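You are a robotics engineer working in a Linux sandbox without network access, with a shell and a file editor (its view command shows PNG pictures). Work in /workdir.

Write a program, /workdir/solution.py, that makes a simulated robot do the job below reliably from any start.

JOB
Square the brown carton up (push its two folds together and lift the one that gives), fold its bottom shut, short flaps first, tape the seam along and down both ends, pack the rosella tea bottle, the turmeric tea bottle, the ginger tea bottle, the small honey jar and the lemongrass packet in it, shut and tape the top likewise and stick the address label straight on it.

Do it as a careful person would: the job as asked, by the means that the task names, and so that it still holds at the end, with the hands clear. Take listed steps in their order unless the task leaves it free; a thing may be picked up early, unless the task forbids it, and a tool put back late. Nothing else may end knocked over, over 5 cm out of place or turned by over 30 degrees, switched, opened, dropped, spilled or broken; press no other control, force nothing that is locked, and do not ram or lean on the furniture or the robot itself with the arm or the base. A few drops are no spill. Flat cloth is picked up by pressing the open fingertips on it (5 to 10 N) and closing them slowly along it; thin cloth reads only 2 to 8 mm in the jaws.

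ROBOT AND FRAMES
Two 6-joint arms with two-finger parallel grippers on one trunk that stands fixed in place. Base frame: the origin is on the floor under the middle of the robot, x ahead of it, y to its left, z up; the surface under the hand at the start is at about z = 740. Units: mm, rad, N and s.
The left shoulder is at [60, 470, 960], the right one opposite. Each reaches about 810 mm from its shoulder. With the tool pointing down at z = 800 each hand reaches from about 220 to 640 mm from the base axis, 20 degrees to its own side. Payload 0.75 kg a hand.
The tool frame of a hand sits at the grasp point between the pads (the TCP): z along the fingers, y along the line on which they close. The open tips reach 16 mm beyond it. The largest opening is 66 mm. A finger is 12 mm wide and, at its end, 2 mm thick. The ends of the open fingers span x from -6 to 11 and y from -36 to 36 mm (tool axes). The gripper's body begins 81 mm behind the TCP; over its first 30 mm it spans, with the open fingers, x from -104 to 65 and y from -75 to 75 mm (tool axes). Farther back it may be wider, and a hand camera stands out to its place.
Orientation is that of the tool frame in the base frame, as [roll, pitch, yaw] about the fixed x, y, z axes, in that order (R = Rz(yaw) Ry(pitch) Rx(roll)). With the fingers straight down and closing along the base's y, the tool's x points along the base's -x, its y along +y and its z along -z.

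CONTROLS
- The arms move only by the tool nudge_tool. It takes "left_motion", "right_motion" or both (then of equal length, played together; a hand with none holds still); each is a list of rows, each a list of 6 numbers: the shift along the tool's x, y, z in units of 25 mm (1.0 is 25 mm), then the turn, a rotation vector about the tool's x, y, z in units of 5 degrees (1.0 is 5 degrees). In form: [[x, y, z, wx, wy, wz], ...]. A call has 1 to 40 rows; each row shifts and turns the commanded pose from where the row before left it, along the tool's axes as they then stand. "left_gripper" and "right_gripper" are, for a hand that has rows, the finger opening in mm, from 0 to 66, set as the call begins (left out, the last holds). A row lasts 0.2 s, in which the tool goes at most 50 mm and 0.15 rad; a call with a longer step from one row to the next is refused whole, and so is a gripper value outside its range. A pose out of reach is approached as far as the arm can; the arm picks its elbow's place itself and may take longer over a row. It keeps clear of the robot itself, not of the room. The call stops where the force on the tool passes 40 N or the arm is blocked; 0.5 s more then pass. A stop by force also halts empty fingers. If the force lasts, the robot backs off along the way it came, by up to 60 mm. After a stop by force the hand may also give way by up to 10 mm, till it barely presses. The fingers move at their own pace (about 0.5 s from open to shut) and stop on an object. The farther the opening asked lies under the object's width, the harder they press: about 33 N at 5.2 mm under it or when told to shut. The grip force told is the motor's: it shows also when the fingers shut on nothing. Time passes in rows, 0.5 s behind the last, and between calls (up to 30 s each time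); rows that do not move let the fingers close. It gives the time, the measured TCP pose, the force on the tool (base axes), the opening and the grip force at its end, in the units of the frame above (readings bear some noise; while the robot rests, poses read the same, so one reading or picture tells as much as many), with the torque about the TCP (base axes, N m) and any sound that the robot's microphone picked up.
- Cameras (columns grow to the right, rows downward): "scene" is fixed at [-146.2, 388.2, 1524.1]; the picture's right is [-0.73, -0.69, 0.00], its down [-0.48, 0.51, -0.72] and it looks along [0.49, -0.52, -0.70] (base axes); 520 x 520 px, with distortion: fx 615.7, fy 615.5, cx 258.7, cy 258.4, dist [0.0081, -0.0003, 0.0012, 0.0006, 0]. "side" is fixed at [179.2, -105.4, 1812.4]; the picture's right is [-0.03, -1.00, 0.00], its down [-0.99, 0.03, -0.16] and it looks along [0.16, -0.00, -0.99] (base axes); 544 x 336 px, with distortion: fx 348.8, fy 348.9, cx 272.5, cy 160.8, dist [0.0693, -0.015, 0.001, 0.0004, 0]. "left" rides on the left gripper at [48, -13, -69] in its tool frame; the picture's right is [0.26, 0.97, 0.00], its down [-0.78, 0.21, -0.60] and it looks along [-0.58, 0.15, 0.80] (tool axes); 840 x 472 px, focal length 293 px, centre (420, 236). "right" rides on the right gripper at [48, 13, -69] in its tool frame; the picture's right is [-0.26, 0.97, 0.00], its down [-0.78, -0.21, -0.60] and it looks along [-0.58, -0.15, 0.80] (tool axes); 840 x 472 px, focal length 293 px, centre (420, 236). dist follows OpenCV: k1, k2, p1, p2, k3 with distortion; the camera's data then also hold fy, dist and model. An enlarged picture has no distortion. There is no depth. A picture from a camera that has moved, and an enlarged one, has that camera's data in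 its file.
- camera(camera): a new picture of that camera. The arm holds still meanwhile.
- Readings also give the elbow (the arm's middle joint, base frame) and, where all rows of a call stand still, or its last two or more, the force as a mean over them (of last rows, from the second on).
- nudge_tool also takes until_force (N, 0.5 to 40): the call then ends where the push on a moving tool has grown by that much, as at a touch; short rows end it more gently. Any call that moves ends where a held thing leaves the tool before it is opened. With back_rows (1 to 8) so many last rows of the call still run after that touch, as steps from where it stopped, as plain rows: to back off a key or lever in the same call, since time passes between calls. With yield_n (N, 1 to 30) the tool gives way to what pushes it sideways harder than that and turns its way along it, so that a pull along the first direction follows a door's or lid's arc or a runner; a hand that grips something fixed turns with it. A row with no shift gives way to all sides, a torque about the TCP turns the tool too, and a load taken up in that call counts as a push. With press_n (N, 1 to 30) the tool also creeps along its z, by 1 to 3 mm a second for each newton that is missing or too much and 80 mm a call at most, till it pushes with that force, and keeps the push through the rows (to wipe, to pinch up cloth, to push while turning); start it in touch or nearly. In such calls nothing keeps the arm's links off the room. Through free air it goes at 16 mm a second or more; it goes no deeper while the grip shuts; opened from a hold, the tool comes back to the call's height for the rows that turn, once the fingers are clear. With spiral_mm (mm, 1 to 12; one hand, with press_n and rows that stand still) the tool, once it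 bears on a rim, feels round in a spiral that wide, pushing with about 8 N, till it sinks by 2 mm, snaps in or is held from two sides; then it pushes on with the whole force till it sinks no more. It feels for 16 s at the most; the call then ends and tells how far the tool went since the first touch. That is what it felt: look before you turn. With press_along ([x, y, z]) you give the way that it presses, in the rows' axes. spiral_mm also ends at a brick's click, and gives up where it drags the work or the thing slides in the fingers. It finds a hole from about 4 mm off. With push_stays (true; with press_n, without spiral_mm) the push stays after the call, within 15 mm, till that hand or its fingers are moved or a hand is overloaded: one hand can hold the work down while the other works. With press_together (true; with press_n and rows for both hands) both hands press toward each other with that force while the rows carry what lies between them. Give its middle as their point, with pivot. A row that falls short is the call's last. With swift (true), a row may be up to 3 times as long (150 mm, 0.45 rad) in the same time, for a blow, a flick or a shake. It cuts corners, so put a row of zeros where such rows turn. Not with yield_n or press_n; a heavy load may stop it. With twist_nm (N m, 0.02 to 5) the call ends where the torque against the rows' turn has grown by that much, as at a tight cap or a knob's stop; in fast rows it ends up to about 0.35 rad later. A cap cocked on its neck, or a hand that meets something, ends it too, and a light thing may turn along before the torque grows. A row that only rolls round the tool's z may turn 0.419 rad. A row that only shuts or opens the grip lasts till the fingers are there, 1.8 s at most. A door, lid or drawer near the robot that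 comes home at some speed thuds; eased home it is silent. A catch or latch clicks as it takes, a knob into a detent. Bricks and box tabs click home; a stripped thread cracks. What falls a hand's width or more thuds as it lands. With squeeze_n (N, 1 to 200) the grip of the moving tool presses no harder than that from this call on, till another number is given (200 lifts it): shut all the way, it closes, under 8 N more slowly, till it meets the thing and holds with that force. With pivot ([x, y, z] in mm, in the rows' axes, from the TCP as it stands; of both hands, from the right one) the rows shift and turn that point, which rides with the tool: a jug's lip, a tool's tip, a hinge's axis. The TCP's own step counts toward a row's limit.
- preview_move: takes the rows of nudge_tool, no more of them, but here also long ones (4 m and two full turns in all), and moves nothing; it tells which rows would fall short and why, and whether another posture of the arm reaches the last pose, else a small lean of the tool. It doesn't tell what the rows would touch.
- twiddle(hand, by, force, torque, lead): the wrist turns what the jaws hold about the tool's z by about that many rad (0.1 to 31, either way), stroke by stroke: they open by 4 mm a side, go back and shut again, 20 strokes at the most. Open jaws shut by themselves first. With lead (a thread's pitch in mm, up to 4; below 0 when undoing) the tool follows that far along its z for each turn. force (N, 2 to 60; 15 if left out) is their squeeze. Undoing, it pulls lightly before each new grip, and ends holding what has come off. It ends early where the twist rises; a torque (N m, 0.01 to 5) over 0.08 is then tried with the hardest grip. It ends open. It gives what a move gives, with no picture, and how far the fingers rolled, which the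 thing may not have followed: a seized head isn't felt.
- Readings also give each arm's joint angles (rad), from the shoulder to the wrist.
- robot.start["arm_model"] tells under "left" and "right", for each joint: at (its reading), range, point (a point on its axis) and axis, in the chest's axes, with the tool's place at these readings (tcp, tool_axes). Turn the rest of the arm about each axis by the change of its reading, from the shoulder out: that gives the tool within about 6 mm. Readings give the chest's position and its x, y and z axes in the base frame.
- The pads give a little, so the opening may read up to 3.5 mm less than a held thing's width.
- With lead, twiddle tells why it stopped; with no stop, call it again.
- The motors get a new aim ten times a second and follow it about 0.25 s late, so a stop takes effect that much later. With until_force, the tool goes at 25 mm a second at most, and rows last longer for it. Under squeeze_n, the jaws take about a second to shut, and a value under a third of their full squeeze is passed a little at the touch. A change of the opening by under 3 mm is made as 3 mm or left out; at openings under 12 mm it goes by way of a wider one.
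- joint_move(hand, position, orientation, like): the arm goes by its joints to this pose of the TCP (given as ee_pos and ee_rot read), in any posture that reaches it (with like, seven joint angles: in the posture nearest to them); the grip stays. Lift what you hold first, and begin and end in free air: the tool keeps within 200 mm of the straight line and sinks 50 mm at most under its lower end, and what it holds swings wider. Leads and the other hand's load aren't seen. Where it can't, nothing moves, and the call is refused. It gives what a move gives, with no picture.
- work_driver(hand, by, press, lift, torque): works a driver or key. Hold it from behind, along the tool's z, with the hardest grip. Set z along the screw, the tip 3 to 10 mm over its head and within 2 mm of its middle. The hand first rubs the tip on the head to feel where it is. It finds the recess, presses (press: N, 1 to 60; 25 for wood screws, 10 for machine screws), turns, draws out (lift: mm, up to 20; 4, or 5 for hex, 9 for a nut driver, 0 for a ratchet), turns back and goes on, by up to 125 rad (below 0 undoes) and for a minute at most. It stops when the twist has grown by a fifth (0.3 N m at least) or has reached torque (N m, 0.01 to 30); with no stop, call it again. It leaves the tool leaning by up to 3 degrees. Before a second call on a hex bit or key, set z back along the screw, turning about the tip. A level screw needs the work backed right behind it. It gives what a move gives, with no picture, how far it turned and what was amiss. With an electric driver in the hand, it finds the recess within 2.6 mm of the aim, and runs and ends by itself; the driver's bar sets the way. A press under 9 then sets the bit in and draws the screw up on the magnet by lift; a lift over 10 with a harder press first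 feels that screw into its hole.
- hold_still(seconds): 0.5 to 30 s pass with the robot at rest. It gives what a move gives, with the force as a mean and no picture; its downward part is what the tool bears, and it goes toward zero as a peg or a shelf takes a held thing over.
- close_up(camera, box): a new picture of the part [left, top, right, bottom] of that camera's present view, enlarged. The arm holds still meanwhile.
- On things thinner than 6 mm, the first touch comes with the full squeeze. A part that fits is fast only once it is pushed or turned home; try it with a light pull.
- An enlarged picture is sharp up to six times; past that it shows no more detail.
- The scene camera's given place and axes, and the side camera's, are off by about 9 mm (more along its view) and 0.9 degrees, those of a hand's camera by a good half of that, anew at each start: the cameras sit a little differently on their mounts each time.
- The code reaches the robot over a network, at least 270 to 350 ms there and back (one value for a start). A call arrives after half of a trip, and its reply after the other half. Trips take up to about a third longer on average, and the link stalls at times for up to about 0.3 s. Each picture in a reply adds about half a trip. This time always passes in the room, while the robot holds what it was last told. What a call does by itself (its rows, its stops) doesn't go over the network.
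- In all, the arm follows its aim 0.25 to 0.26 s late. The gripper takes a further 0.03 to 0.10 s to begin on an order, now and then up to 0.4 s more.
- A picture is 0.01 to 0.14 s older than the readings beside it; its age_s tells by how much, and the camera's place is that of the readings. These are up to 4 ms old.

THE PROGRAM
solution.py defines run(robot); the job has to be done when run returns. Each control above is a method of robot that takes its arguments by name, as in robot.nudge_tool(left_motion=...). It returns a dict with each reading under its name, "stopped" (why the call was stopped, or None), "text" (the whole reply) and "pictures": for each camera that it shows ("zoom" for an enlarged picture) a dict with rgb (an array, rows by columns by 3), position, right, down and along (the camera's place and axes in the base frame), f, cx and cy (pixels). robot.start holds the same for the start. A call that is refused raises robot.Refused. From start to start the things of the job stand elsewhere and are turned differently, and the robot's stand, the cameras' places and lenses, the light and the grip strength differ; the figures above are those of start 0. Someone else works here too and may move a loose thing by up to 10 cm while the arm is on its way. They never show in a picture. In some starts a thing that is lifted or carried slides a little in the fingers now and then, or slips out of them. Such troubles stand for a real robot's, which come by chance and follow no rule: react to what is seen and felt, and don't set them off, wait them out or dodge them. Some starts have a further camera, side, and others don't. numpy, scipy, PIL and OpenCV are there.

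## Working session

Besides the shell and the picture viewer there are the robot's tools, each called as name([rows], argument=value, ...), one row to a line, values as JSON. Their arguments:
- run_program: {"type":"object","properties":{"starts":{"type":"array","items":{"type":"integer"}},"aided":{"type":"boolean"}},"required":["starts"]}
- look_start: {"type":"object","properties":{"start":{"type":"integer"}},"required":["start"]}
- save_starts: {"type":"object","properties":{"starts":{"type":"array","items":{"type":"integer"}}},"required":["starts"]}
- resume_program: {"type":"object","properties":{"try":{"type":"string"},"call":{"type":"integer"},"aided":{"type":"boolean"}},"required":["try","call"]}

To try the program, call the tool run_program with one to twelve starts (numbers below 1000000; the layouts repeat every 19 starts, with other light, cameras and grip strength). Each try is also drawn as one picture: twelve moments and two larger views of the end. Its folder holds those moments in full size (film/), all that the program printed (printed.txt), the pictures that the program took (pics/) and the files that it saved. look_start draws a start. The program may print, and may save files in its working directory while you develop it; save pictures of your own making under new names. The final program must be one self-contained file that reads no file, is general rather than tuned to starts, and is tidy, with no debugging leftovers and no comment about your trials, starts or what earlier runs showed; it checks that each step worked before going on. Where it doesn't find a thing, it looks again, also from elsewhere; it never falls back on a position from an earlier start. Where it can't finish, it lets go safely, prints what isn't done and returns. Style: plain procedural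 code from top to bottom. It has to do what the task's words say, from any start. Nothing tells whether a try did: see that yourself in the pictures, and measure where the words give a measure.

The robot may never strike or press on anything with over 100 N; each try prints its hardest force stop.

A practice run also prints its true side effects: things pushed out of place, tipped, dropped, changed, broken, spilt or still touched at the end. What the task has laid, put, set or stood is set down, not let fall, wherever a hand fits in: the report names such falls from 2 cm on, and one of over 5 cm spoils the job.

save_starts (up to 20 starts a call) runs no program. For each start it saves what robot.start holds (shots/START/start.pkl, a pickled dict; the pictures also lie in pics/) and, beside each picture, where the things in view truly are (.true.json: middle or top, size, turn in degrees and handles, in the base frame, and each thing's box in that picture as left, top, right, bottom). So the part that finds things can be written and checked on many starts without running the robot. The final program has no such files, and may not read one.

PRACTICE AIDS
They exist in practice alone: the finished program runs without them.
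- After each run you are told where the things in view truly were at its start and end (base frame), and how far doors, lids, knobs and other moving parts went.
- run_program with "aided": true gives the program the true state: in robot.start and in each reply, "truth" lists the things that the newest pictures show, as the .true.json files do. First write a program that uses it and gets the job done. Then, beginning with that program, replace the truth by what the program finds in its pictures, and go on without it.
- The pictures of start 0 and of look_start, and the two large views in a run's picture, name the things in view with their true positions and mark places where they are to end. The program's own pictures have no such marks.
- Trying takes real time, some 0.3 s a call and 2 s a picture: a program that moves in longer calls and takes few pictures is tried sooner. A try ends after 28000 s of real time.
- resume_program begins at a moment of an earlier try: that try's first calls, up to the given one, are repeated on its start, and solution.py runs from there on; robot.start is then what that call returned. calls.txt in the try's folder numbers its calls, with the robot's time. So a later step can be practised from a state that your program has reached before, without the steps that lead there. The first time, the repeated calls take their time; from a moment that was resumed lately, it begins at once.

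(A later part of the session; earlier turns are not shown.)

```bash
cd /workdir/dev && cat s1.py s5.py
```

```text
TOUR = {
    "left": [
        (0.68, -0.02, 1.79, 0, 1.37, 0.16), (1.12, 0.3, 0.87, 0.07, 2.04, 0.69), (-0.26, 0.4, 1.69, 0.63, 1.96, -0.51),
        (1.22, 0.1, 0.98, -0.69, 1.53, -2.04), (1.07, 0.07, 2.42, -1.96, 0.99, 0.02), (0.84, 0.75, 0.78, -0.29, 1.87, -1.54),
        (0.96, 0.26, 1.87, -0.58, 0.39, -1.32), (0.68, -0.45, 2.53, 0.41, 0.43, -1.86), (-0.51, -0.35, 2.54, 1.03, 0.96, -2.21),
        (-0.51, 0.25, 2.14, 0.76, 1.8, -2.19), (-0.28, 0.46, 1.74, 1.08, 1.59, -1.65), (0.39, -0.24, 2.44, 1.7, 1.16, -0.75),
        (0.98, 0.13, 2.01, 0.9, 0.49, 0.06), (0.55, -0.77, 2.46, 1.4, 0.55, 0.25), (0.8, 0.26, 2.02, 1.68, 0.51, -0.47),
        (-0.59, -0.4, 2.54, 1.09, 1.65, 0.91), (-0.28, -0.21, 2.68, 1.83, 0.6, 1.63), (1.17, -0.15, 1.43, -0.42, 1.12, 2.44),
        (0.42, 0.66, 0.68, 1.16, 1.83, 1.59)],
    "right": [
        (0.68, -0.02, 1.79, 0, 1.37, 0.16), (1.2, 0.17, 1, -0.45, 1.93, 0.12), (1.07, 0.03, 2.05, -1.82, 0.54, -1.25),
        (1.22, 0.36, 1.58, -0.69, 1.35, -0.95), (-0.3, 0.47, 1.44, 0.62, 1.98, -1.09), (-0.54, -0.68, 2.5, 0.55, 0.89, -1.82),
        (-0.34, -0.64, 1.97, 0.75, 1.42, -2.53), (1.16, 0.24, 0.83, -0.76, 1.53, -1.84), (1.16, 0.46, 0.74, -1.01, 1.97, -1.91),
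        (-0.8, -0.09, 2.57, 1, 1.52, -0.68), (-0.7, -0.08, 2.64, 1.38, 1.49, -0.31), (-0.7, -0.48, 2.26, 1.06, 1.76, 0.57),
        (0.61, 0.37, 1.85, 1.62, 0.62, 0.03), (0.68, -0.51, 2.28, 1.46, 0.35, 0.96), (-0.7, -0.2, 2.5, 0.9, 1.15, 2.37),
        (0.83, -0.58, 2.36, 0.04, 0.78, 1.68), (0.85, 0.11, 2.09, -0.89, 0.34, 2.59), (0.51, -0.62, 2.02, 0.69, 0.76, 1.08),
        (0.09, 0.36, 0.77, 1.4, 1.92, 1.84)],
}
LOOKOUTS = [("right", pose([400, -600, 1020], down(rad(80), rad(-10)))), ("left", pose([330, 130, 1080], down(rad(-50), rad(-10)))),
            ("right", pose([330, -170, 1130], down(rad(50), rad(10)))), ("left", pose([400, 300, 1040], down(rad(-20), rad(-15))))]


def views_of(point, radius, hands=SHOULDER):
    return [close_view(camera, point, radius) for camera in G["fixed"]] + [picture(hand) for hand in hands]


def calibrate():
    """Show the hands' cameras the table from many postures and correct the arms' readings by them."""
    furnish(175, 560)
    G["room"]["unknown"] = [solid(np.eye(4), (0, 900), (-900, 600), (TABLE, 870))]
    for hand in SHOULDER if tool("left")[1, 3] < -tool("right")[1, 3] else ("right", "left"):
        go(hand, fk(hand, TOUR[hand][0])[0], 66)
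    views = []
    for stop in zip(*TOUR.values()):
        move(*[between(hand, G["aim"][hand], fk(hand, q)[0], 30)[1:] for hand, q in zip(TOUR, stop)], step=36, turn=0.12)
        views += [picture(hand) for hand in SHOULDER]
    go(*LOOKOUTS[0])
    views.append(picture("right"))
    rest()
    for camera in ("scene", "side"):
        try:
            views.append(picture(camera))
            G["fixed"][camera] = views[-1]
        except Trouble:
            pass
    views += views_of([650, -200, 850], 300) + views_of([400, 50, 770], 300, ()) + views_of([380, -400, 750], 300, ())
    agreeing = adjust(views)
    note("calibrated", agreeing, {h: np.degrees(z).round(1) for h, z in G["zero"].items()})  #D
    if agreeing < 300:
        raise Trouble("the cameras' pictures do not agree")
    G["aim"] = {hand: tool(hand) for hand in SHOULDER}
    learn_wood(views)
    find_table(views)
    return views


def sought(finder, what, views):
    """What a finder makes of the views; where it finds nothing, the hands look from elsewhere too."""
    for hand, lookout in LOOKOUTS + [(None, None)]:
        found = finder(views)
        keep(what, views)  #D
        if found is not None:
            rest()
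            return found
        if hand:
            rest(*[h for h in SHOULDER if h != hand])
            go(hand, lookout, 66)
            views = views + [picture(hand)]
    raise Trouble(f"the {what} cannot be seen")


def survey():
    views = calibrate()
    G["goods"] = dict.fromkeys(["jar", "packet", "bottle 1", "bottle 2", "bottle 3"])
    G["gun"], G["label"] = sought(find_gun, "tape gun", views), sought(find_label, "label", views)
    G["flat"] = sought(find_flat, "flat carton", views)
    sought(find_goods, "goods", views)
    del G["room"]["unknown"]
    G["work"] = pose([max(355, G["table"]["near"] + 105), -160, TABLE], Rz(rad(68)))
    fit_frame()  #D


def look_for_goods():
    rest()
    sought(find_goods, "goods", views_of([400, 80, 790], 330))
    audit_goods()  #D


def kind_of(name):
    return GOODS[name.split()[0]]


def good_balls(name):
    """Balls that cover a good, in its own frame."""
    good = kind_of(name)
    r = good["radius"] or 27
    return np.array([(x, 0, z, r) for x in (-good["half"][0] / 2, good["half"][0] / 2) for z in np.linspace(r - 4, good["height"] - r, 4)])


def opening_for(name):
    return min(65, kind_of(name)["width"] + 19)


def grips(hand, name, depth, leans=(0, 12, 24, 36, 48), T=None, without=()):
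    """Poses in which the hand can take a good by its top, the best first."""
    T, solids, found = G["goods"][name] if T is None else T, obstacles(name, "table", *without), []
    radial = bearing(hand, T[:3, 3])
    for heading in heading_of(T) + np.array([0, math.pi]) if name == "packet" else radial + np.radians(np.arange(-120, 121, 15)):
        for lean in leans:
            P = pose(T[:3, 3] + Z * (kind_of(name)["height"] - depth), down(heading, rad(lean)))
            room = room_for(hand, [raised(P, h) for h in (0, 20, 45, 80)], opening_for(name), solids)
            if room > 4:
                found.append((abs(wrapped(heading - radial)) * 2 + lean / 8 - min(room, 18), P))
    return [P for _, P in sorted(found, key=lambda f: f[0])]


def take(hand, name, P):
    """Close on a good after a last look at it; returns the hand's pose in the good's frame."""
    T, good, kind = G["goods"][name], kind_of(name), name.split()[0]
    above = TABLE + good["height"] + 26 - P[2, 3]
    go(hand, raised(P, 80), opening_for(name))
    offset = settle(hand, raised(P, above), (1, 1, 0), 1.5)
    view = picture(hand)
    score, seen = spots_of([view], kind, *(T[:2, 3:] + [-64, 64]), 1)[0]
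    seen = pinned([view], kind, seen)
    shift, turn = seen[:3, 3] - T[:3, 3], wrapped(heading_of(seen) - heading_of(T), math.pi) * (kind == "packet")
    note("last look", name, round(score, 2), shift[:2], round(deg(turn), 1)); keep("last " + name, [view])  #D
    if score < 0.3 or np.linalg.norm(shift) > 7 or abs(turn) > rad(8):
        raise Trouble(f"the {kind} is not where it was")
    T, P = nudged(T, [*shift[:2], deg(turn)]), nudged(T, [*shift[:2], deg(turn)]) @ inv(T) @ P
    mv(hand, [raised(shifted(P, offset), above - 6), shifted(P, offset)], step=6)
    rel(hand, [0, 0, 0], grip=0, rest=6, squeeze_n=22)
    st("took " + name, [hand])  #D
    if not holds(hand, name):
        set_grip(hand, opening_for(name))
        raise Trouble(f"the {kind} is not in the jaws")
    return inv(T) @ tool(hand)


def holds(hand, name):
    return abs(gap(hand) - kind_of(name)["width"]) < 6


def gauge_good(hand, name, D):
    """The hand's pose in the frame of the good that it carries: D, unless the good is clearly seen to have slid."""
    if not holds(hand, name):
        raise Trouble(f"the {name.split()[0]} slipped from the jaws")
    T, good = tool(hand) @ inv(D), kind_of(name)
    views = views_of(at(T, [0, 0, good["height"] / 2]), 110, [hand])
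    keep("held " + name, views); KEPT[-1]["T"] = T  #D

    def hanging(x):
        return T @ pose(D[:3, 3] + unit(np.cross(D[:3, 1], Z)) * x[1] + Z * x[2], rotv(D[:3, 1], rad(x[0]))) @ pose(-D[:3, 3])

    def outline(x):
        return [at(hanging(x), part) for part in [good["top"], *good["body"]]]

    x, score = fit(views, outline, (9, 8, 9))
    slid = score > fit(views, outline, (1, 1.5, 1.5))[1] + 0.115
    note("held", name, x, round(score, 2), "SLID" * int(slid)); audit_held(name, T, hanging(x * slid))  #D
    return inv(hanging(x)) @ tool(hand) if slid else D


def set_down(hand, Q, opening, aside=(0, 0, 0)):
    """Lower what the hand holds till it stands, open gently and rise off it; above a rim's height it keeps aside."""
    Q = shifted(Q, settle(hand, pose([*(Q[:3, 3] + aside)[:2], G["aim"][hand][2, 3] - 6], Q[:3, :3]), (1, 1, 0), 1.5))
    for height, step in ((122, 12), (116, 4), (45, 12), (12, 8), (-1.5, 3)):
        if G["aim"][hand][2, 3] > Q[2, 3] + height:
            mv(hand, shifted(raised(Q, height), np.multiply(aside, height > 120)), step=step)
            st(f"set {height}", [hand])  #D
            if tool(hand)[2, 3] > Q[2, 3] + height + 11:
                raise Trouble("something is in the way of setting down")
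    width = gap(hand)
    rel(hand, [0, 0, 0], grip=0, rest=4, squeeze_n=3)
    set_grip(hand, min(66, width + 5))
    set_grip(hand, opening)
    mv(hand, raised(Q, 40), step=8)


def carry(hand, name, P, path, spot, opening, aside=(0, 0, 0)):
    """Take a good in pose P, carry it along a path and stand it on a spot; if that fails, it is put back."""
    T, D = G["goods"][name], take(hand, name, P)
    try:
        mv(hand, path[0], step=10)
        mv(hand, path[1:], step=15)
        set_down(hand, spot @ gauge_good(hand, name, D), opening, aside)
    except Trouble:
        st("trouble", [hand]); audit_goods(True)  #D
        nearest = int(np.argmin([np.linalg.norm((C - tool(hand))[:3, 3] * [1, 1, 0.3]) for C in path]))
        mv(hand, path[nearest::-1], step=12)
        if holds(hand, name):
            set_down(hand, T @ gauge_good(hand, name, D), opening_for(name))
        raise
    rel(hand, [0, 0, max(80, (path[-1] - spot @ D)[2, 3] - kind_of(name)["height"]) - 40], step=12)


def carry_path(hand, name, P, spot):
    """The lowest free way on which a good, held in pose P, gets over a spot; None if there is none."""
    T, solids, width = G["goods"][name], obstacles(name, "table"), kind_of(name)["width"]
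    Q, load = spot @ inv(T) @ P, carried(inv(P) @ T, good_balls(name))
    if room_for(hand, [raised(Q, h) for h in (0, 20, 45, 80)], opening_for(name), solids) < 6:
        return None
    need = min(15, room_for(hand, [P], width, solids, load) - 2, room_for(hand, [Q], width, solids, load) - 2)
    for lift in (30, 90, 135):
        path = between(hand, raised(P, lift), raised(Q, lift), 12)
        if room_for(hand, [raised(P, lift / 2)] + path + [raised(Q, lift / 2)], width, solids, load) > need:
            return path
    return None


def transfer_plan(name, spots):
    for P in grips("left", name, 7)[:12]:
        for spot in spots:
            path = carry_path("left", name, P, spot)
            if path:
                return P, path, spot
    return None


def transfer(name, spots):
    """The left hand stands a good on the first of the spots that it can take it to."""
    plan = transfer_plan(name, spots)
    if plan is None:
        raise Trouble(f"no way is free for the {name.split()[0]}")
    note("transfer", name, show_frame(G["goods"][name]), "->", show_frame(plan[2]), "lift", round(plan[1][0][2, 3] - plan[0][2, 3]), "lean", round(deg(math.acos(-plan[0][2, 2]))))  #D
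    carry("left", name, *plan, opening_for(name))
    stand_good(name, plan[2])
    audit_goods(True)  #D


def free_spots(name, xs, ys, cost, busy):
    """Frames, the cheapest first, in which a good would stand clear of the other things and of the busy balls."""
    solids, T, found = obstacles(name, "table"), G["goods"][name], []
    points = grid(xs, ys, TABLE, 15).reshape(-1, 3)
    for p in points[on_table(points, 45)]:
        column = np.array([(*p[:2], TABLE + z, 44 if name == "packet" else 25) for z in (25, 55, 85)])
        room = distance(column, solids)
        if room > 15 and not in_the_way(name, pose(p), busy, 22 + 22 * (name == "packet")):
            found.append((cost(p) - min(room, 50), p))
    turns = np.radians([0, 45, -45, 90, -90])
    return [pose(p, Rz(turn) @ T[:3, :3]) for _, p in sorted(found, key=lambda f: f[0])[:40] for turn in turns]


def in_the_way(name, T, busy, margin):
    good = kind_of(name)
    (a, b), r = good["half"], good["radius"]
    return len(busy) > 0 and distance(busy, [solid(T, (-a, a), (-b, b), (0, good["height"] - 0.65 * r), r)]) < margin


def first_to_move(name):
    """The good itself if the left hand gets at it, else the one that keeps the hand from it."""
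    near = sorted(G["goods"], key=lambda n: np.linalg.norm(G["goods"][n][:3, 3] - G["goods"][name][:3, 3]))
    free = [n for n in near if grips("left", n, 7)]
    return next((n for n in free if grips("left", name, 7, without=[n])), (free + near)[0])


def make_room(busy):
    """Stand the goods that are in the way of the coming moves aside."""
    for _ in range(12):
        names = [name for name, T in G["goods"].items() if in_the_way(name, T, busy, 14)]
        if not names:
            return
        name = first_to_move(max(names, key=lambda n: G["goods"][n][1, 3] + 1000 * bool(grips("left", n, 7))))
        start = G["goods"][name][:3, 3]
        try:
            transfer(name, free_spots(name, (200, 600), (60, 440), lambda p: 0.08 * np.linalg.norm(p - start), busy))
            if len(names) > 1:
                continue
        except Trouble as why:
            note("TROUBLE", why)  #D
            withdraw("left")
        look_for_goods()
    raise Trouble("the goods cannot be stood aside")


# Where a good goes in the rim's frame (x, y, floor), and the hand's headings, lean and tilt there (degrees).
BERTHS = {
    "jar": (31, -47, -130.5, (-30, -45), 27, 0),
    "packet": (26, 49, -128, (0,), 20, 12),
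    "bottle 1": (49, 0, -134, (0, -15, 15), 18, 0),
    "bottle 2": (0, 0, -134, (-30, -45, -15), 6, 0),
    "bottle 3": (-49, 0, -134, (180, 165, 195), 18, 0),
}


def roll_pose(C, turn, back=0):
    """The right hand's open fingertips astride the axis about which the carton is turned over."""
    angle = -rad(turn + 40)
    return C @ tip_at([-78.5 - back, 0, 0], Rx(angle) @ Ry(rad(12) * math.cos(angle)) @ axes(X, Z), (2, 0, 15))


def clamp(stations, back=0, squeeze=8, **options):
    """Take both hands, with the carton between them, through stations (frame on its axis, turn)."""
    push = stations[-1][0][:3, 0] * squeeze
    move([pivot_pose(C, back) for C, _ in stations], [roll_pose(C, turn, back) for C, turn in stations], push={"left": -push, "right": push}, **options)
    width = (at(tool("left"), (2, 0, 15)) - at(tool("right"), (2, 0, 15))) @ stations[-1][0][:3, 0]
    st(f"clamp {stations[-1][1]} width {width:.0f}"); spy()  #D
    if squeeze and not 145 < width < 172:
        raise Trouble("the carton is not between the hands")


def roll_over():
    """Lift the carton between both hands, roll it half round and set it on its bottom at the work place."""
    C, high, low = raised(G["carton"]["B"], -92), raised(G["work"], 185), raised(G["work"], 96)
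    go("right", raised(roll_pose(C, 0, 18), 80), 66, True)
    go("left", raised(pivot_pose(C, 40), 100), 0)
    clamp([(C, 0)], 14, 0, step=15)
    clamp([(C, 0)], 1, 0, step=6)
    clamp([(C, 0)], rest=4)
    clamp([(raised(C, 30), 0), (high, 0)], step=12)
    for turn in (0, 60, 120):
        clamp([(high, turn + more) for more in range(10, 61, 10)], turn=0.08)
    clamp([(raised(low, 18), 180)], step=15)
    clamp([(low, 180)], step=5)
    clamp([(low, 180)], 0, 0, rest=3)
    clamp([(low, 180)], 20, 0, step=8)
    clamp([(raised(low, 180), 180)], 35, 0)


def turn_over():
    for _ in range(3):
        try:
            roll_over()
            place_carton(B=raised(G["work"], STILTS))
        except Trouble as why:
            note("TROUBLE", why)  #D
            withdraw(*SIDES)
        rest("left")
        before = dict(G["carton"])
        if tape_shares(views_from_above((1, -1), 85))[0] < 0.4:
            place_carton(B=raised(before["B"], UPRIGHT - STILTS), shear=-before["shear"], flaps=[0, 0, 0, 0], depth=UPRIGHT)
            return look_at_carton(20, 20)
        look_at_carton(25)
    raise Trouble("the carton does not turn over")


def berth_for(name):
    """The frame in the carton, near its berth, in which a good and the hand that sets it down have the most room."""
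    x, y, floor, headings, lean, tilt = BERTHS[name]
    B, good, best = G["carton"]["B"], kind_of(name), (-2000, None)
    solids, D = obstacles(name, "table", "inside"), pose([0, 0, good["height"] - 6], down(0, rad(lean)))
    body = np.array([(0, 0, z, good["radius"]) for z in (25, 45, 65)]) if name.startswith("bottle") else None
    later = [solid(B @ pose(BERTHS[n][:3]), (0, 0), (0, 0), (0, 90), 20) for n in G["goods"] if n != name]
    for heading in headings:
        for dx, dy, _ in grid((-6, 7), (-12, 13), 0, 2).reshape(-1, 3) if body is not None else [(0, 0, 0)]:
            S = B @ pose([x + dx, y + dy, floor], Rx(rad(tilt)) @ Rz(rad(heading)))
            room = 9 if body is None else distance(carried(S, body), solids + later) - 0.3 * abs(dx) - 0.1 * abs(dy)
            if room > best[0]:
                hand = room_for("right", [raised(S @ D, h) for h in (0, 30, 60, 90)], good["width"] + 10, solids)
                best = max(best, (min(room, hand), S), key=lambda b: b[0])
    note("berth", name, round(best[0], 1), at(inv(B), best[1][:3, 3]))  #D
    return best[1], D


def packing_plan(name, T, S, D):
    """The right hand's grip on a good that stands in frame T and its free way up and over the berth S; None if there is none."""
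    solids, width, lean = obstacles(name, "table"), kind_of(name)["width"], BERTHS[name][4]
    top, load = G["carton"]["B"][2, 3] + 88, carried(inv(D), good_balls(name))
    over = raised(S @ D, top - S[2, 3])
    for P in grips("right", name, 6, (lean,), T)[:6]:
        for more in (0, 8, 16, 24):
            up = raised(P @ pose([0, 0, 0], Ry(rad(-more))), top - TABLE)
            path = between("right", raised(P, 60), up, 4) + between("right", up, over, 14)[1:]
            if room_for("right", path, width, solids, load) > 6:
                return P, path
    return None


def hand_over_spots(name, S, D):
    """Free spots from which the right hand can pack a good, even if that comes to stand a little off."""
    middle, present = at(G["carton"]["B"], [190, 110, 0]), G["goods"][name][:3, 3]
    spots = free_spots(name, (215, 480), (-10, 140), lambda p: 0.5 * np.linalg.norm((p - middle)[:2]) + 30 * (np.linalg.norm(p - present) < 16), [])
    if name == "packet":
        spots = [pose(T[:3, 3], Rz(bearing("right", T[:3, 3]) + rad(turn))) for T in spots[::5] for turn in (0, 20, -20)]
    sure, tight = [], []
    for T in spots if name == "packet" else spots[::5]:
        if len(sure) < 40 and packing_plan(name, T, S, D):
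            found = sure if all(packing_plan(name, shifted(T, d), S, D) for d in ([6, 9, 0], [-6, -6, 0])) else tight
            found += [pose(T[:3, 3], Rz(rad(turn)) @ T[:3, :3]) for turn in ((0, 180) if name == "packet" else (0, -45, 45, -90, 90))]
    return sure, tight


def rename(a, b):
    """Swap the names of two bottles."""
    A, B = G["goods"][a], G["goods"][b]
    stand_good(a, B)
    stand_good(b, A)


def pack_good(name):
    """One step toward packing a good: it is put in, brought to the right hand, or what hinders that is stood aside."""
    S, D = berth_for(name)
    alike = [n for n in G["goods"] if n.split()[0] == name.split()[0]]
    rename(name, min(alike, key=lambda n: G["goods"][n][1, 3] - 1000 * bool(grips("left", n, 7) or grips("right", n, 6, (BERTHS[name][4],)))))
    plan = packing_plan(name, G["goods"][name], S, D)
    if plan:
        rest("left")
        P, path = plan
        G["goods"][name] = pose(G["goods"][name][:3, 3], P[:3, :3] @ D[:3, :3].T)
        note("pack", name, show_frame(G["goods"][name]))  #D
        inward = -0.3 * BERTHS[name][0] * G["carton"]["B"][:3, 0]
        carry("right", name, P, path, S, 66 if name == "packet" else kind_of(name)["width"] + 9, inward)
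        stand_good(name, pose(S[:3, 3], Rz(heading_of(S))))
        G["packed"][name] = G["goods"].pop(name)
        if name in look_inside():
            print(f"The {name.split()[0]} was let go in the carton but is not seen standing there.")
        return
    rest("right")
    (sure, tight), first = hand_over_spots(name, S, D), first_to_move(name)
    spots = next((spots for spots in (sure, tight) if first == name and transfer_plan(name, spots)), None)
    note("spots", len(sure), len(tight), spots is sure)  #D
    if first == name and not spots:
        first = min(G["goods"], key=lambda n: np.linalg.norm(G["goods"][n][:3, 3] - [300, 60, TABLE]) + 1000 * (n == name))
        first = first_to_move(first)
    elif first == name:
        return transfer(name, spots)
    transfer(first, free_spots(first, (200, 600), (190, 440), lambda p: -0.1 * np.linalg.norm(p - G["goods"][name][:3, 3]), []))


def look_inside():
    """Measure the carton and the goods in it; returns the names of those that are not seen where they were put."""
    before, unseen = G["carton"]["B"], []
    views, B = look_at_carton(10, out=60)[:2], G["carton"]["B"]
    for name, T in G["packed"].items():
        T, kind = B @ inv(before) @ T, name.split()[0]
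        spots = spots_of(views, kind, *(T[:2, 3:] + [-70, 71]), 3, T[2, 3])
        score, seen = next(((s, S) for s, S in spots if np.linalg.norm((S - T)[:2, 3]) < 25), (0, T))
        seen = pose([*seen[:2, 3], T[2, 3]], seen[:3, :3])
        stand_good(name, pinned(views, kind, seen) if score > 0.33 else T)
        G["packed"][name] = G["goods"].pop(name)
        note("inside", name, round(score, 2), at(inv(B), G["packed"][name][:3, 3])[:2]); audit_packed(name, G["packed"][name])  #D
        unseen += [name] * int(score < 0.17)
    return unseen


def pack():
    """Spread the long flaps and pack the goods, the low ones first."""
    for peak in (76, 84):
        if max(G["carton"]["flaps"][:2]) > -22:
            spread_flaps(peak)
            rest("left")
            look_at_carton(12, 25)
    for _ in range(25):
        if not G["goods"]:
            return
        look_for_goods()
        try:
            pack_good(min(G["goods"], key=list(BERTHS).index))
        except Trouble as why:
            note("TROUBLE", why)  #D
            withdraw(*[hand for hand in SIDES if tool(hand)[2, 3] < 960])
            look_inside()
    raise Trouble("the goods cannot all be packed")
```

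```bash
cd /workdir/dev && cat dbg.py tail.py lg build.sh; ./lg 79 12 6 6 | head -70
```

```text
import time, pickle, json, builtins, copy
_log = open("log.txt", "w")
np.set_printoptions(precision=1, suppress=True, linewidth=220)
def note(*a):
    builtins.print(*[round(float(x), 2) if isinstance(x, (float, np.floating)) else x for x in a], file=_log, flush=True)
def show_frame(T): return f"({T[0,3]:.0f},{T[1,3]:.0f},{deg(math.atan2(-T[0,1],T[1,1])):.0f})"
REC, KEPT, TRUTH = [], [], {}
G["n"] = 0
def state():
    return copy.deepcopy({k: ({c: {a: b for a, b in w.items() if a not in ("rgb", "truth")} for c, w in v.items()} if k == "fixed" else v) for k, v in G.items() if k not in ("robot", "now", "last")})
_call = call
def call(name, **args):
    if REC and name not in ("camera", "close_up") or REC and REC[-1]["name"] not in ("camera", "close_up"): REC[-1]["G"] = state()
    r = _call(name, **args)
    G["n"] += 1
    REC.append({"name": name, "args": args, "n": G["n"], "reply": {k: v for k, v in r.items() if k not in ("pictures", "text")}})
    for t in r.get("truth", []): TRUTH[t["name"]] = dict(t, n=G["n"])
    return r
_picture = picture
def picture(camera, box=None):
    v = _picture(camera, box); v["file"] = f"{G['n']:03d}_{'zoom' if box else camera}"; return v
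def truth(name=None, age=0):
    F, d = G.get("frame", np.eye(4)), {}
    for n, t in TRUTH.items():
        if t["n"] < G["n"] - age: continue
        d[n] = t = dict(t)
        for k in ("centre", "top"):
            if t.get(k) is not None and np.ndim(t[k]) == 1: t[k] = at(F, t[k]).round(1)
        if t.get("yaw") is not None: t["yaw"] = round(t["yaw"] + deg(math.atan2(F[1, 0], F[0, 0])), 1)
    return d if name is None else d.get(name) or next((t for n, t in d.items() if n.endswith(name)), None)
def keep(tag, views):
    KEPT.append({"tag": tag, "n": G["n"], "views": [{k: v for k, v in w.items() if k != "rgb"} for w in views], "G": state(), "truth": truth(age=6)})
def st(tag="", hands=("left", "right")):
    s = f"{tag} #{G['n']} t={G['now']['time_s']:.0f}"
    for h in hands:
        T = tool(h); s += f" |{h[0]} {T[:3,3].round().astype(int)} e={(T[:3,3]-G['aim'][h][:3,3]).round().astype(int)} F={force(h).round().astype(int)} g={gap(h):.1f}"
    if G["now"].get("heard"): s += f" <{G['now']['heard']}>"
    note(s)
def cs(tag=""):
    d = truth(); s = "   " + tag; c = d.get("brown carton")
    if c: s += f" C={np.array(c['centre']).astype(int)} {c['yaw']:g}/{c['tilt']}"
    for n, t in sorted(d.items()):
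        if t.get("now") and abs(t["now"]) > 2 and "back wall" not in n and "carton" in n:
            w = n.split()[2:]; s += " " + w[0][0] + w[1][0] + f"={t['now']:.0f}"
    note(s)
def _goods(age): return {n: t for n, t in truth(age=age).items() if n.endswith(("bottle", "jar", "packet"))}
def fit_frame():
    if not TRUTH: return
    mine = np.array([T[:2, 3] for T in G["goods"].values()] + [G["label"][:2, 3]])
    a = np.array([t["centre"][:2] for n, t in truth(age=99).items() if n.endswith(("bottle", "jar", "packet", "address label"))], float)
    b = mine[np.linalg.norm(mine - a[:, None], axis=2).argmin(1)]; A, B = a - a.mean(0), b - b.mean(0)
    t = math.atan2((A[:, 0] * B[:, 1] - A[:, 1] * B[:, 0]).sum(), (A * B).sum()); G["frame"] = pose([*b.mean(0), 0], Rz(t)) @ pose([*-a.mean(0), 0])
    g = truth("tape gun", 99)
    note("frame", round(deg(t), 1), b.mean(0) - a.mean(0), "resid", np.linalg.norm(at(G["frame"], np.c_[a, 0 * a[:, 0]])[:, :2] - b, axis=1).max(), {k: int(v) for k, v in G["table"].items()}, "gun", g and (g["centre"][:2] - G["gun"][:2, 3], round(g["yaw"] - deg(heading_of(G["gun"])), 1)))
    audit_carton("flat", 99)
def audit_goods(recent=False):
    mine = np.array([T[:2, 3] for T in G["goods"].values()]).reshape(-1, 2); out = []
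    for n, t in _goods(6).items():
        d = np.linalg.norm(mine - t["centre"][:2], axis=1).min() if len(mine) else 99
        if d > 2.5 or t.get("tilt", 0) > 3:
            if "carton" in G and np.abs(at(inv(G["carton"]["B"]), t["centre"])[:2]).max() < 110 and abs(at(inv(G["carton"]["B"]), t["centre"])[0]) < 78: continue
            out.append(f"{n.split()[0]} {t['centre'].round()} tilt {t.get('tilt')} off {d:.0f}")
    if out: note("   GOODS OFF", *out)
def audit_carton(tag, age=6):
    d = truth(age=age); c = d.get("brown carton")
    if tag == "flat":
        if c: note("   flat off", G["flat"][:2, 3] - c["centre"][:2], round(deg(heading_of(G["flat"])) - c["yaw"] - 90, 1))
        return
    k = G["carton"]; B = k["B"]; s = f"{tag} #{G['n']} {show_frame(B)} shear {k['shear']:.0f} flaps {np.round(k['flaps']).astype(int)}"
    if c:
        g = lambda n: (d.get("brown carton " + n) or {}).get("now")
        th = g("left wall") or g("right wall") or 90; side = 1 if k["depth"] > 200 else -1
        root = at(B, [-76.8 * side * math.cos(rad(k["shear"])), -76.8 * side * math.sin(rad(k["shear"])), -65.5])
        w = "bottom" if side > 0 else "top"
        s += f" | off {root - c['centre']} yaw {deg(wrapped(math.atan2(-B[0,1],B[1,1]) - rad(c['yaw'] + 90), math.pi)):.1f} th {th:.0f} {[g(n + ' ' + w + ' flap') for n in (('back', 'front') if side > 0 else ('front', 'back')) + (('left', 'right') if side > 0 else ('left', 'right'))]}"
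    note(s)
def true_gun(age):
    g = truth("tape gun", age)
    if not g: return None
    d = unit(g["centre"] - at(G.get("frame", np.eye(4)), g["handles"][0])); z = unit(np.cross(d, -tool("right")[:3, 1]))
    return pose(g["centre"], np.column_stack([d, np.cross(z, d), z]) @ Rz(-math.atan2(17, 103.4)))
def audit_gun(K):
    T = true_gun(4)
    if T is not None: note("     gun off: centre", at(inv(T), K[:3, 3]), "roller", at(inv(T) @ K, ROLLER) - ROLLER)
def audit_roller(station, push, heard):
    B = G["carton"]["B"]; s = f"roll #{G['n']} {np.round(station).astype(int)} {np.round(push, 1)} fk {at(inv(B) @ tool('right'), G['point']['right']).round().astype(int)} {heard if heard != 'None' else ''}"
    T = true_gun(0)
    if T is not None: s += f" true {at(inv(B) @ T, ROLLER).round().astype(int)} g {gap('right'):.1f}"
    note(s)
def spy():
    if G.get("spy"): call("camera", camera="side" if "side" in G["fixed"] else "scene")
    cs()
def _near(kind, p, age=4):
    ts = [t for n, t in _goods(age).items() if n.endswith(kind)]
    return min(ts, key=lambda t: np.linalg.norm(t["centre"] - p)) if ts else None
def audit_held(name, T0, T):
    c = [0, 0, kind_of(name)["height"] / 2]; t = _near(name.split()[0], at(T, c))
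    if t: note("     held off: before", at(inv(T0), t["centre"]) - c, "after", at(inv(T), t["centre"]) - c, "tilt", t.get("tilt"), round(deg(math.acos(min(1, T0[2, 2]))), 1), round(deg(math.acos(min(1, T[2, 2]))), 1))
def audit_packed(name, T):
    c = [0, 0, kind_of(name)["height"] / 2]; t = _near(name.split()[0], at(T, c), 6)
    if t: note("     true", at(inv(G["carton"]["B"]), t["centre"]), "tilt", t.get("tilt"))
def audit_label(L):
    t = truth("address label", 6)
    if t: note("     label", at(inv(L), t["centre"]), "yaw", round(deg(wrapped(rad(t["yaw"] + 90) - heading_of(L), math.pi)), 1), "tilt", t.get("tilt"))


_run = run
def run(robot):
    for t in robot.start.get("truth", []): TRUTH[t["name"]] = dict(t, n=G["n"])
    try:
        _run(robot)
    except Exception:
        import traceback
        note("CRASH", [l.strip()[:150] for l in traceback.format_exc().splitlines() if not set(l) <= set(" ~^") and 'File' not in l][3:], G.get("why"))
    note("END", G["n"], round(G["now"]["time_s"]))
    if REC: REC[-1]["G"] = state()
    pickle.dump(REC, open("rec.pkl", "wb")); pickle.dump(KEPT, open("kept.pkl", "wb"))
#!/usr/bin/env python3
"""lg run start [step0 [step1]] [-g regex] [-v regex]: part of a try's log"""
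import sys,glob,re
a=sys.argv[1:]; opt={}
for o in ('-g','-v'):
    if o in a: i=a.index(o); opt[o]=a[i+1]; del a[i:i+2]
ds=sorted(glob.glob(f'/workdir/runs/{int(a[0]):03d}_start{a[1]}')); s0=int(a[2]) if len(a)>2 else 0; s1=int(a[3]) if len(a)>3 else s0 if len(a)>2 else 99
for d in ds:
    step=s0 if len(a)<=2 else -1; print('##',d.split('/')[-1])
    for l in open(d+'/log.txt'):
        if l.startswith('=='): step=int(l.split()[1])
        if s0<=step<=s1 and ('-g' not in opt or re.search(opt['-g'],l)) and not('-v' in opt and re.search(opt['-v'],l)):
            l=re.sub(r'np\.float\d+\(([^)]*)\)',r'\1',re.sub(' +',' ',l.rstrip())).replace('[ ','[').replace(' ]',']').replace(' (the readings are from after the stop); the commanded pose is now the measured one','')
            print(l[:230])
#!/bin/sh
# usage: build.sh [res.py] exp.py  -> solution.py (dev build)
cd /workdir/dev; cat lib.py cam.py cal.py see.py room.py find.py s[0-9].py dbg.py "$@" tail.py > ../solution.py; python3 -m py_compile ../solution.py
## 079_start12
== 6 packing 450 936
fold 0 behind [2. -0.] #455 t=949 |l [380 -82 933] e=[-3 -1 -1] F=[2 -3 3] g=66.0 |r [320 -240 943] e=[-1 0 1] F=[2 1 4] g=65.7
 C=[331 -233 807] 158.1/90 bb=90 lw=87 rw=87
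fold 0 behind [-0. -0.] #456 t=951 |l [389 -63 934] e=[0 0 0] F=[8 -12 0] g=66.0 |r [314 -257 942] e=[0 0 0] F=[6 6 1] g=65.7
 C=[331 -233 807] 158.1/90 bb=90 lw=87 rw=87
fold 20 behind [6. 3.] #457 t=953 |l [393 -44 931] e=[-6 -4 0] F=[5 -17 -1] g=66.0 |r [303 -277 940] e=[-2 4 1] F=[6 9 1] g=66.0
 C=[327 -236 807] 159.1/90 bb=90 bt=-17 ft=-14 lw=87 rw=87
fold 45 behind [10. 4.] #458 t=955 |l [398 -28 923] e=[-8 -8 4] F=[5 -15 2] g=66.0 |r [296 -297 931] e=[-2 3 3] F=[4 7 7] g=66.0
 C=[327 -236 807] 159.1/90 bb=90 bt=-34 fb=90 ft=-37 rw=87
fold 76 behind [-1. 1.] #459 t=957 |l [406 -10 892] e=[-5 -4 -2] F=[-1 -2 9] g=66.0 |r [291 -313 903] e=[-1 1 1] F=[-1 2 8] g=66.0
 C=[327 -236 807] 159.1/90 bb=90 bt=-77 fb=90 ft=-71 rw=87
fold 35 behind [-1. -1.] #460 t=959 |l [403 -26 924] e=[0 1 -1] F=[-7 9 0] g=66.0 |r [299 -293 934] e=[-1 -1 0] F=[-5 -4 -2] g=65.7
 C=[327 -236 807] 159.1/90 bb=90 bt=-38 fb=90 ft=-35 rw=87
carton 0.54 #470 (354,-167,69) shear 2 flaps [-40 -32 -2 7] | off [52. 141.8 5.5] yaw 0.0 th 87 [-34.7, -37.6, 0.6, -0.0]
bottle [0.81, 0.8, 0.79, 0.42, 0.39]
jar [0.66, 0.55, 0.13]
packet [0.6, 0.47, 0.43]
berth jar 6.9 [31. -47. -130.5]
spots 0 25 False
transfer jar (439,242,-0) -> (350,80,45) lift 135 lean 0
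last look jar 0.95 [1.6 -0.3] 0.0
took jar #480 t=990 |l [439 242 795] e=[-2 0 -2] F=[-4 1 2] g=48.5
held jar [-8. -0.8 0.1] 0.68
 held off: before [-0.9 -0.2 -0.5] after [-0.9 -0.2 -0.5] tilt 0 0.3 0.3
set 122 #487 t=1004 |l [347 80 916] e=[-1 1 -1] F=[1 -2 2] g=48.2
set 116 #488 t=1005 |l [347 80 909] e=[-1 1 -2] F=[1 -1 0] g=47.9
set 45 #489 t=1007 |l [347 79 839] e=[-1 0 -1] F=[1 -1 1] g=47.9
set 12 #490 t=1009 |l [347 80 806] e=[-2 1 -1] F=[2 -2 2] g=47.9
set -1.5 #491 t=1011 |l [347 80 796] e=[-1 0 2] F=[2 0 9] g=47.9
bottle [0.81, 0.8, 0.78, 0.42, 0.39]
jar [0.55, 0.52, 0.14]
packet [0.6, 0.47, 0.44]
berth jar 6.9 [31. -47. -130.5]
spots 5 20 True
transfer jar (349,80,-0) -> (365,80,-0) lift 30 lean 0
last look jar 0.93 [0.2 0.9] 0.0
took jar #508 t=1042 |l [349 81 796] e=[0 0 -1] F=[0 1 3] g=48.8
held jar [-5.5 -1.7 1.5] 0.45
 held off: before [-0.6 -0.3 -0.1] after [-0.6 -0.3 -0.1] tilt 1 0.6 0.6
set 12 #515 t=1051 |l [364 81 806] e=[0 0 -2] F=[0 0 1] g=48.8
set -1.5 #516 t=1053 |l [364 81 796] e=[0 0 2] F=[-1 1 8] g=48.8
bottle [0.82, 0.8, 0.78, 0.43, 0.39]
jar [0.54, 0.52, 0.13]
packet [0.6, 0.45, 0.45]
berth jar 6.9 [31. -47. -130.5]
pack jar (363,80,31)
last look jar 0.81 [1. 1.2] -0.0
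took jar #535 t=1084 |r [365 79 795] e=[-1 -1 -3] F=[1 4 2] g=47.9
held jar [-2.9 2.7 -2.4] 0.67
 held off: before [0.7 -5.3 -0.9] after [0.7 -5.3 -0.9] tilt 0 0.2 0.2
set 122 #542 t=1101 |r [407 -167 923] e=[0 -1 -1] F=[0 1 2] g=47.9
set 116 #543 t=1103 |r [409 -158 915] e=[-1 -1 -4] F=[-5 -5 0] g=47.9
set 45 #544 t=1105 |r [408 -157 845] e=[-2 0 -2] F=[0 0 1] g=47.9
set 12 #545 t=1107 |r [409 -157 813] e=[-1 0 -2] F=[1 1 2] g=47.9
set -1.5 #546 t=1109 |r [410 -156 804] e=[0 1 3] F=[0 0 8] g=47.9
carton 0.56 #559 (354,-166,69) shear 2 flaps [-40 -32 -2 7] | off [51.6 142.4 5.5] yaw 0.0 th 87 [-34.7, -37.6, 0.6, -0.0]
inside jar 0.31 [31. -47.]
 true [29.1 -50.4 -98.] tilt 0
bottle [0.82, 0.8, 0.78, 0.43, 0.39]
jar []
packet [0.6, 0.45, 0.45]
berth packet 8.5 [26. 49. -128.]
spots 0 6 False
transfer packet (315,229,62) -> (350,80,-118) lift 135 lean 0
last look packet 0.9 [-0.3 0.8] -1.0
took packet #569 t=1145 |l [315 230 792] e=[0 0 -1] F=[2 -2 6] g=43.2
held packet [-0.2 -0.9 -0.6] 0.67
 held off: before [0.7 0. -0.] after [0.7 0. -0.] tilt 1 0.3 0.3
set 122 #576 t=1161 |l [350 81 915] e=[0 1 1] F=[0 -1 3] g=43.2
```

```bash
cd /workdir/dev && ./lg 79 12 6 6 -v "^set|^bottle \[|^jar \[|C=" | sed -n 38,80p; cat find.py
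```

```text
spots 0 6 False
transfer packet (315,229,62) -> (350,80,-118) lift 135 lean 0
last look packet 0.9 [-0.3 0.8] -1.0
took packet #569 t=1145 |l [315 230 792] e=[0 0 -1] F=[2 -2 6] g=43.2
held packet [-0.2 -0.9 -0.6] 0.67
 held off: before [0.7 0. -0.] after [0.7 0. -0.] tilt 1 0.3 0.3
packet [0.47, 0.35, 0.24]
 GOODS OFF lemongrass [350. 80. 770.] tilt 0 off 5
berth packet 8.5 [26. 49. -128.]
spots 0 0 False
transfer bottle 2 (277,134,-0) -> (590,415,-0) lift 135 lean 0
last look bottle 2 0.94 [0.6 -0.1] 0.0
took bottle 2 #598 t=1200 |l [278 134 844] e=[0 0 0] F=[-1 0 8] g=29.0
held bottle 2 [-0.5 -0.5 0.8] 0.69
 held off: before [-0.8 0.4 0.1] after [-0.8 0.4 0.1] tilt 0 0.6 0.6
 GOODS OFF ginger [587. 414. 795.] tilt 0 off 3 lemongrass [350. 80. 770.] tilt 0 off 5
packet [0.47, 0.35, 0.24]
 GOODS OFF lemongrass [350. 80. 770.] tilt 0 off 6
berth packet 8.5 [26. 49. -128.]
spots 40 10 True
transfer packet (349,74,63) -> (305,95,67) lift 30 lean 0
last look packet 0.45 [-18.3 39.8] -4.5
TROUBLE the packet is not where it was
carton 0.57 #635 (354,-166,69) shear 2 flaps [-40 -32 -2 7] | off [51.5 142.4 5.5] yaw 0.0 th 87 [-34.7, -37.6, 0.6, -0.0]
inside jar 0.32 [31. -47.]
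 true [29.1 -50.2 -98.] tilt 0
packet [0.51, 0.39, 0.28]
 GOODS OFF lemongrass [317. 129. 770.] tilt 0 off 8
berth packet 8.5 [26. 49. -128.]
pack packet (315,120,64)
last look packet 0.79 [2. 9.9] -2.9
TROUBLE the packet is not where it was
carton 0.55 #657 (354,-167,69) shear 1 flaps [-40 -32 -2 7] | off [51.5 142.3 5.5] yaw 0.3 th 87 [-34.7, -37.6, 0.6, -0.0]
inside jar 0.32 [31. -47.]
 true [29. -50.5 -98.] tilt 0
packet [0.5, 0.38, 0.28]
 GOODS OFF lemongrass [317. 129. 770.] tilt 0 off 10
berth packet 8.5 [26. 49. -128.]
pack packet (314,119,66)
last look packet 0.79 [3.1 11.1] -3.7
TROUBLE the packet is not where it was
carton 0.56 #677 (354,-166,69) shear 2 flaps [-40 -32 -2 7] | off [51.9 142.4 5.5] yaw 0.1 th 87 [-34.7, -37.6, 0.6, -0.0]
inside jar 0.32 [31. -47.]


GOODS = {
    "jar": {"colour": "gold", "half": (0, 0), "radius": 25, "height": 64, "width": 48,
            "top": drum((0, 0), 23, (53, 63)), "body": [drum((0, 0), 25, (1, 46))]},
    "packet": {"colour": "green", "half": (40, 22.5), "radius": 0, "height": 60, "width": 45,
               "top": block((-40, 40), (-22.5, 22.5), (0, 60)), "body": []},
    "bottle": {"colour": "white", "half": (0, 0), "radius": 20, "height": 111, "width": 30,
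               "top": drum((0, 0), 15.2, (95, 110.5)), "body": [drum((0, 0), 19.5, (1, 78))]},
}
SLOTS = [block(xs, (-41.2, -36.8), (11.5,)) for xs in ((67, 139), (-139, -67))]
GUN = [drum((36, 8.5), 54, (-23, 24.5)), drum((36, 8.5), 36, (26, 26.5)), drum((141.5, -50.5), 12, (-26, 26)), block((-153, -24), (-28, -6), (-14, 14))]
LABEL = block((-57, 57), (-38, 38), (0,))
PLATFORM = np.array([[50, -800, 833], [170, -800, 833], [50, 500, 833], [170, 500, 833]])
WHOLE = ((150, 800), (-780, 480))


def heading_of(T):
    return math.atan2(T[1, 0], T[0, 0])


def wrapped(angle, period=2 * math.pi):
    return (angle + period / 2) % period - period / 2


def find_table(views):
    """The table's near and left edges and the foot of the board behind it."""
    points = grid(*WHOLE, TABLE, 5)
    wood = cv2.medianBlur((chart(views, "wood", points) > 0.4).astype(np.uint8), 7) > 0
    xs, ys = points[:, 0, 0], points[0, :, 1]
    near = np.median(xs[wood[:, (ys > -450) & (ys < 300)].argmax(0)])
    left = np.median(ys[::-1][wood[(xs > near) & (xs < 650), ::-1].argmax(1)])
    behind = ~wood[xs > 520][:, (ys > -330) & (ys < -110)]
    behind[-1] = True
    far = np.percentile(xs[xs > 520][behind.argmax(0)], 30)
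    G["table"] = {"near": near, "left": left, "far": far}
    furnish(near, far)


def on_table(points, margin=0):
    x, y, edge = points[..., 0], points[..., 1], G["table"]
    return (x > edge["near"] + margin) & (y < edge["left"] - margin) & ((x < edge["far"] - margin) | (y > 120))


def find_flat(views):
    """The flat carton's frame: under the middle of its lowest wall, x away from the robot, y toward the left fold."""
    points = grid(*WHOLE, TABLE + 10, 2.5)
    shade = chart(views, "shade", points)
    shade[~on_table(points, 5)] = np.median(shade)
    shapes, found = [((0, -75), (140, 185), 0), ((103, -40), (36, 2), 1), ((-103, -40), (36, 2), 1)], []
    for _, rough in places(np.minimum(shade, 0.45), points, shapes[:1], np.radians(np.arange(-70, 71, 2)), 3):
        near = np.linalg.norm(points - rough[:3, 3], axis=-1) < 30
        _, F = places(shade, points, shapes, heading_of(rough) + np.radians(np.arange(-5, 5.1)), allowed=near)[0]
        found.append(refined(views, F, SLOTS, (15, 8, 4), panels=lambda x: [PLATFORM]))
    F, edges = max(found, key=lambda f: f[1])
    note("flat", [round(f[1], 2) for f in found], show_frame(F))  #D
    if edges < 0.57:
        return None
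    G["room"]["flat"] = [solid(F, (-141, 141), (-260, 110), (0, 12))]
    return F


def find_gun(views):
    """The lying gun's frame: at its middle, x from the handle to the nose."""
    points = grid(WHOLE[0], (-800, -150), TABLE + 50, 2.5)
    shapes = [((36, 8.5), (0, 0), 36), ((-88, -17), (64, 11), 0)]
    score, K = places(chart(views, "blue", points), points, shapes, np.radians(np.arange(0, 360, 2)))[0]
    K, edges = refined(views, shifted(K, [0, 0, 29]), GUN, (5, 5, 4), dark=True)
    note("gun", round(score, 2), round(edges, 2), show_frame(K))  #D
    if score < 0.45:
        return None
    G["room"]["gun"] = [solid(K, (36, 36), (8.5, 8.5), (-29, 0), 40), solid(K, (-6, 78), (-34, 51), (-29, 29)), solid(K, (-18, 90), (-8, 25), (-29, 29)),
                        solid(K, (20, 52), (-46, 63), (-29, 29)), solid(K, (60, 154), (-63, -15), (-29, 29)), solid(K, (-153, 0), (-29, -5), (-29, 16))]
    return K


def find_label(views):
    """The frame of the label on its feeder: at its middle, x from its free end into the feeder."""
    points = grid(WHOLE[0], (-250, 480), TABLE + 75, 2.5)
    white = chart(views, "white", points) * on_table(points)
    score, L = places(white, points, [((0, 0), (57, 38), 0)], np.radians(np.arange(-80, 81, 2)))[0]
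    L, edges = refined(views, shifted(L, [0, 0, 75]), [LABEL], (5, 5, 3), dark=True)
    note("label", round(score, 2), round(edges, 2), show_frame(L))  #D
    if score < 0.5:
        return None
    G["room"]["feeder"] = [solid(L, (-33, 85), (-60, 60), (-75, 0))]
    G["room"]["label"] = [solid(L, (-53, 0), (-35, 35), (-2, 0))]
    return L


def spots_of(views, kind, xs, ys, number, floor=TABLE):
    """The likeliest places (score, frame) of a kind of goods, by the colour of its top."""
    good = GOODS[kind]
    points = grid(xs, ys, floor + good["height"] - 5, 2)
    values = chart(views, good["colour"], points)
    if kind == "packet":
        return places(values, points, [((0, 0), good["half"], 0)], np.radians(np.arange(0, 180, 5)), number)
    return places(values, points, [((0, 0), (0, 0), good["top"][0, 0])], number=number)


def pinned(views, kind, T, span=4):
    return refined(views, T, [GOODS[kind]["top"]], (span, span, 6) if kind == "packet" else (span, span))[0]


def stand_good(name, T):
    good = GOODS[name.split()[0]]
    (a, b), r = good["half"], good["radius"]
    G["goods"][name] = T
    G["room"][name] = [solid(T, (-a, a), (-b, b), (0, good["height"] - 0.65 * r), r)]


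def find_goods(views):
    """The frames of the goods that are still to be packed, if all of them are seen."""
    taken, complete = [], True
    for kind in ("bottle", "jar", "packet"):
        names = [name for name in G["goods"] if name.startswith(kind)]
        spots = spots_of(views, kind, (G["table"]["near"] - 20, 720), (-330, G["table"]["left"] + 20), 8) if names else []
        note(kind, [round(s, 2) for s, T in spots[:len(names) + 2]])  #D
        for name in names:
            fair = [T for score, T in spots if score > 0.42 and on_table(T[:3, 3]) and all(np.linalg.norm(T[:3, 3] - p) > 34 for p in taken)
                    and distance(np.array([[*T[:2, 3], TABLE + 30, 0]]), G["room"].get("gun", []) + G["room"].get("feeder", []) + G["room"].get("inside", [])) > 8]
            complete = complete and bool(fair)
            if fair:
                taken.append(fair[0][:3, 3])
                stand_good(name, pinned(views, kind, fair[0]))
    return G["goods"] if complete else None


def panels_of(B, shear, flaps, depth):
    """The four walls and four upper flaps (+x, -x, +y, -y; degrees inward) of the carton whose rim has the frame B."""
    walls, leaves = [], []
    for ends, angle, drop in zip((((1, -1), (1, 1)), ((-1, 1), (-1, -1)), ((1, 1), (-1, 1)), ((-1, -1), (1, -1))), np.radians(flaps), (0, 0, 3.5, 3.5)):
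        a, b = (np.array([78.5 * sx * math.cos(rad(shear)), 113.5 * sy + 78.5 * sx * math.sin(rad(shear)), -drop]) for sx, sy in ends)
        walls.append(at(B, [a, b, a - Z * (depth - drop), b - Z * (depth - drop)]))
        along = unit(b - a)
        inward = np.cross(Z, along)
        lift = (inward * (1 - math.cos(angle)) + Z * math.sin(angle)) * 1.75
        a, b, leaf = a + 4 * along + lift, b - 4 * along + lift, 75 * (Z * math.cos(angle) + inward * math.sin(angle))
        leaves.append(at(B, [a, b, a + leaf, b + leaf]))
    return walls + leaves


def place_carton(**state):
    carton = G.setdefault("carton", {})
    carton.update(state)
    G["room"]["carton"] = []
    for a, b, c, _ in panels_of(**carton):
        frame = pose(a, axes(np.cross(b - a, c - a), b - a))
        G["room"]["carton"].append(solid(frame, (0, np.linalg.norm(b - a)), (0, np.linalg.norm(c - a)), (0, 0), 2))
    G["room"]["inside"] = [solid(carton["B"], (-78, 78), (-113, 113), (-carton["depth"], -60))]


def fit_carton(views, span, flap_span):
    """Refine the carton's place, shear and flaps; returns how well its edges agree with the views."""
    B, shear, flaps, depth = (G["carton"][key] for key in ("B", "shear", "flaps", "depth"))
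    flaps = np.array(flaps, float)

    def body(x):
        return panels_of(nudged(B, x), shear + x[3], flaps, depth)

    x, score = fit(views, lambda x: body(x)[:8 if flap_span == 0 else 4], (span, span, span / 2.5, 4), body)
    B, shear = nudged(B, x), shear + x[3]
    for i in range(4 if flap_span else 0):
        def leaves(x):
            return panels_of(B, shear, flaps + np.eye(4)[i] * x[0], depth)

        turn, edges = fit(views, lambda x: [leaves(x)[4 + i]], (flap_span,), leaves)
        flaps[i] += turn[0] if edges > 0.35 else 0
    x, score = fit(views, body, (4, 4, 2, 2), body)
    place_carton(B=nudged(B, x), shear=shear + x[3], flaps=flaps)
    return score
```

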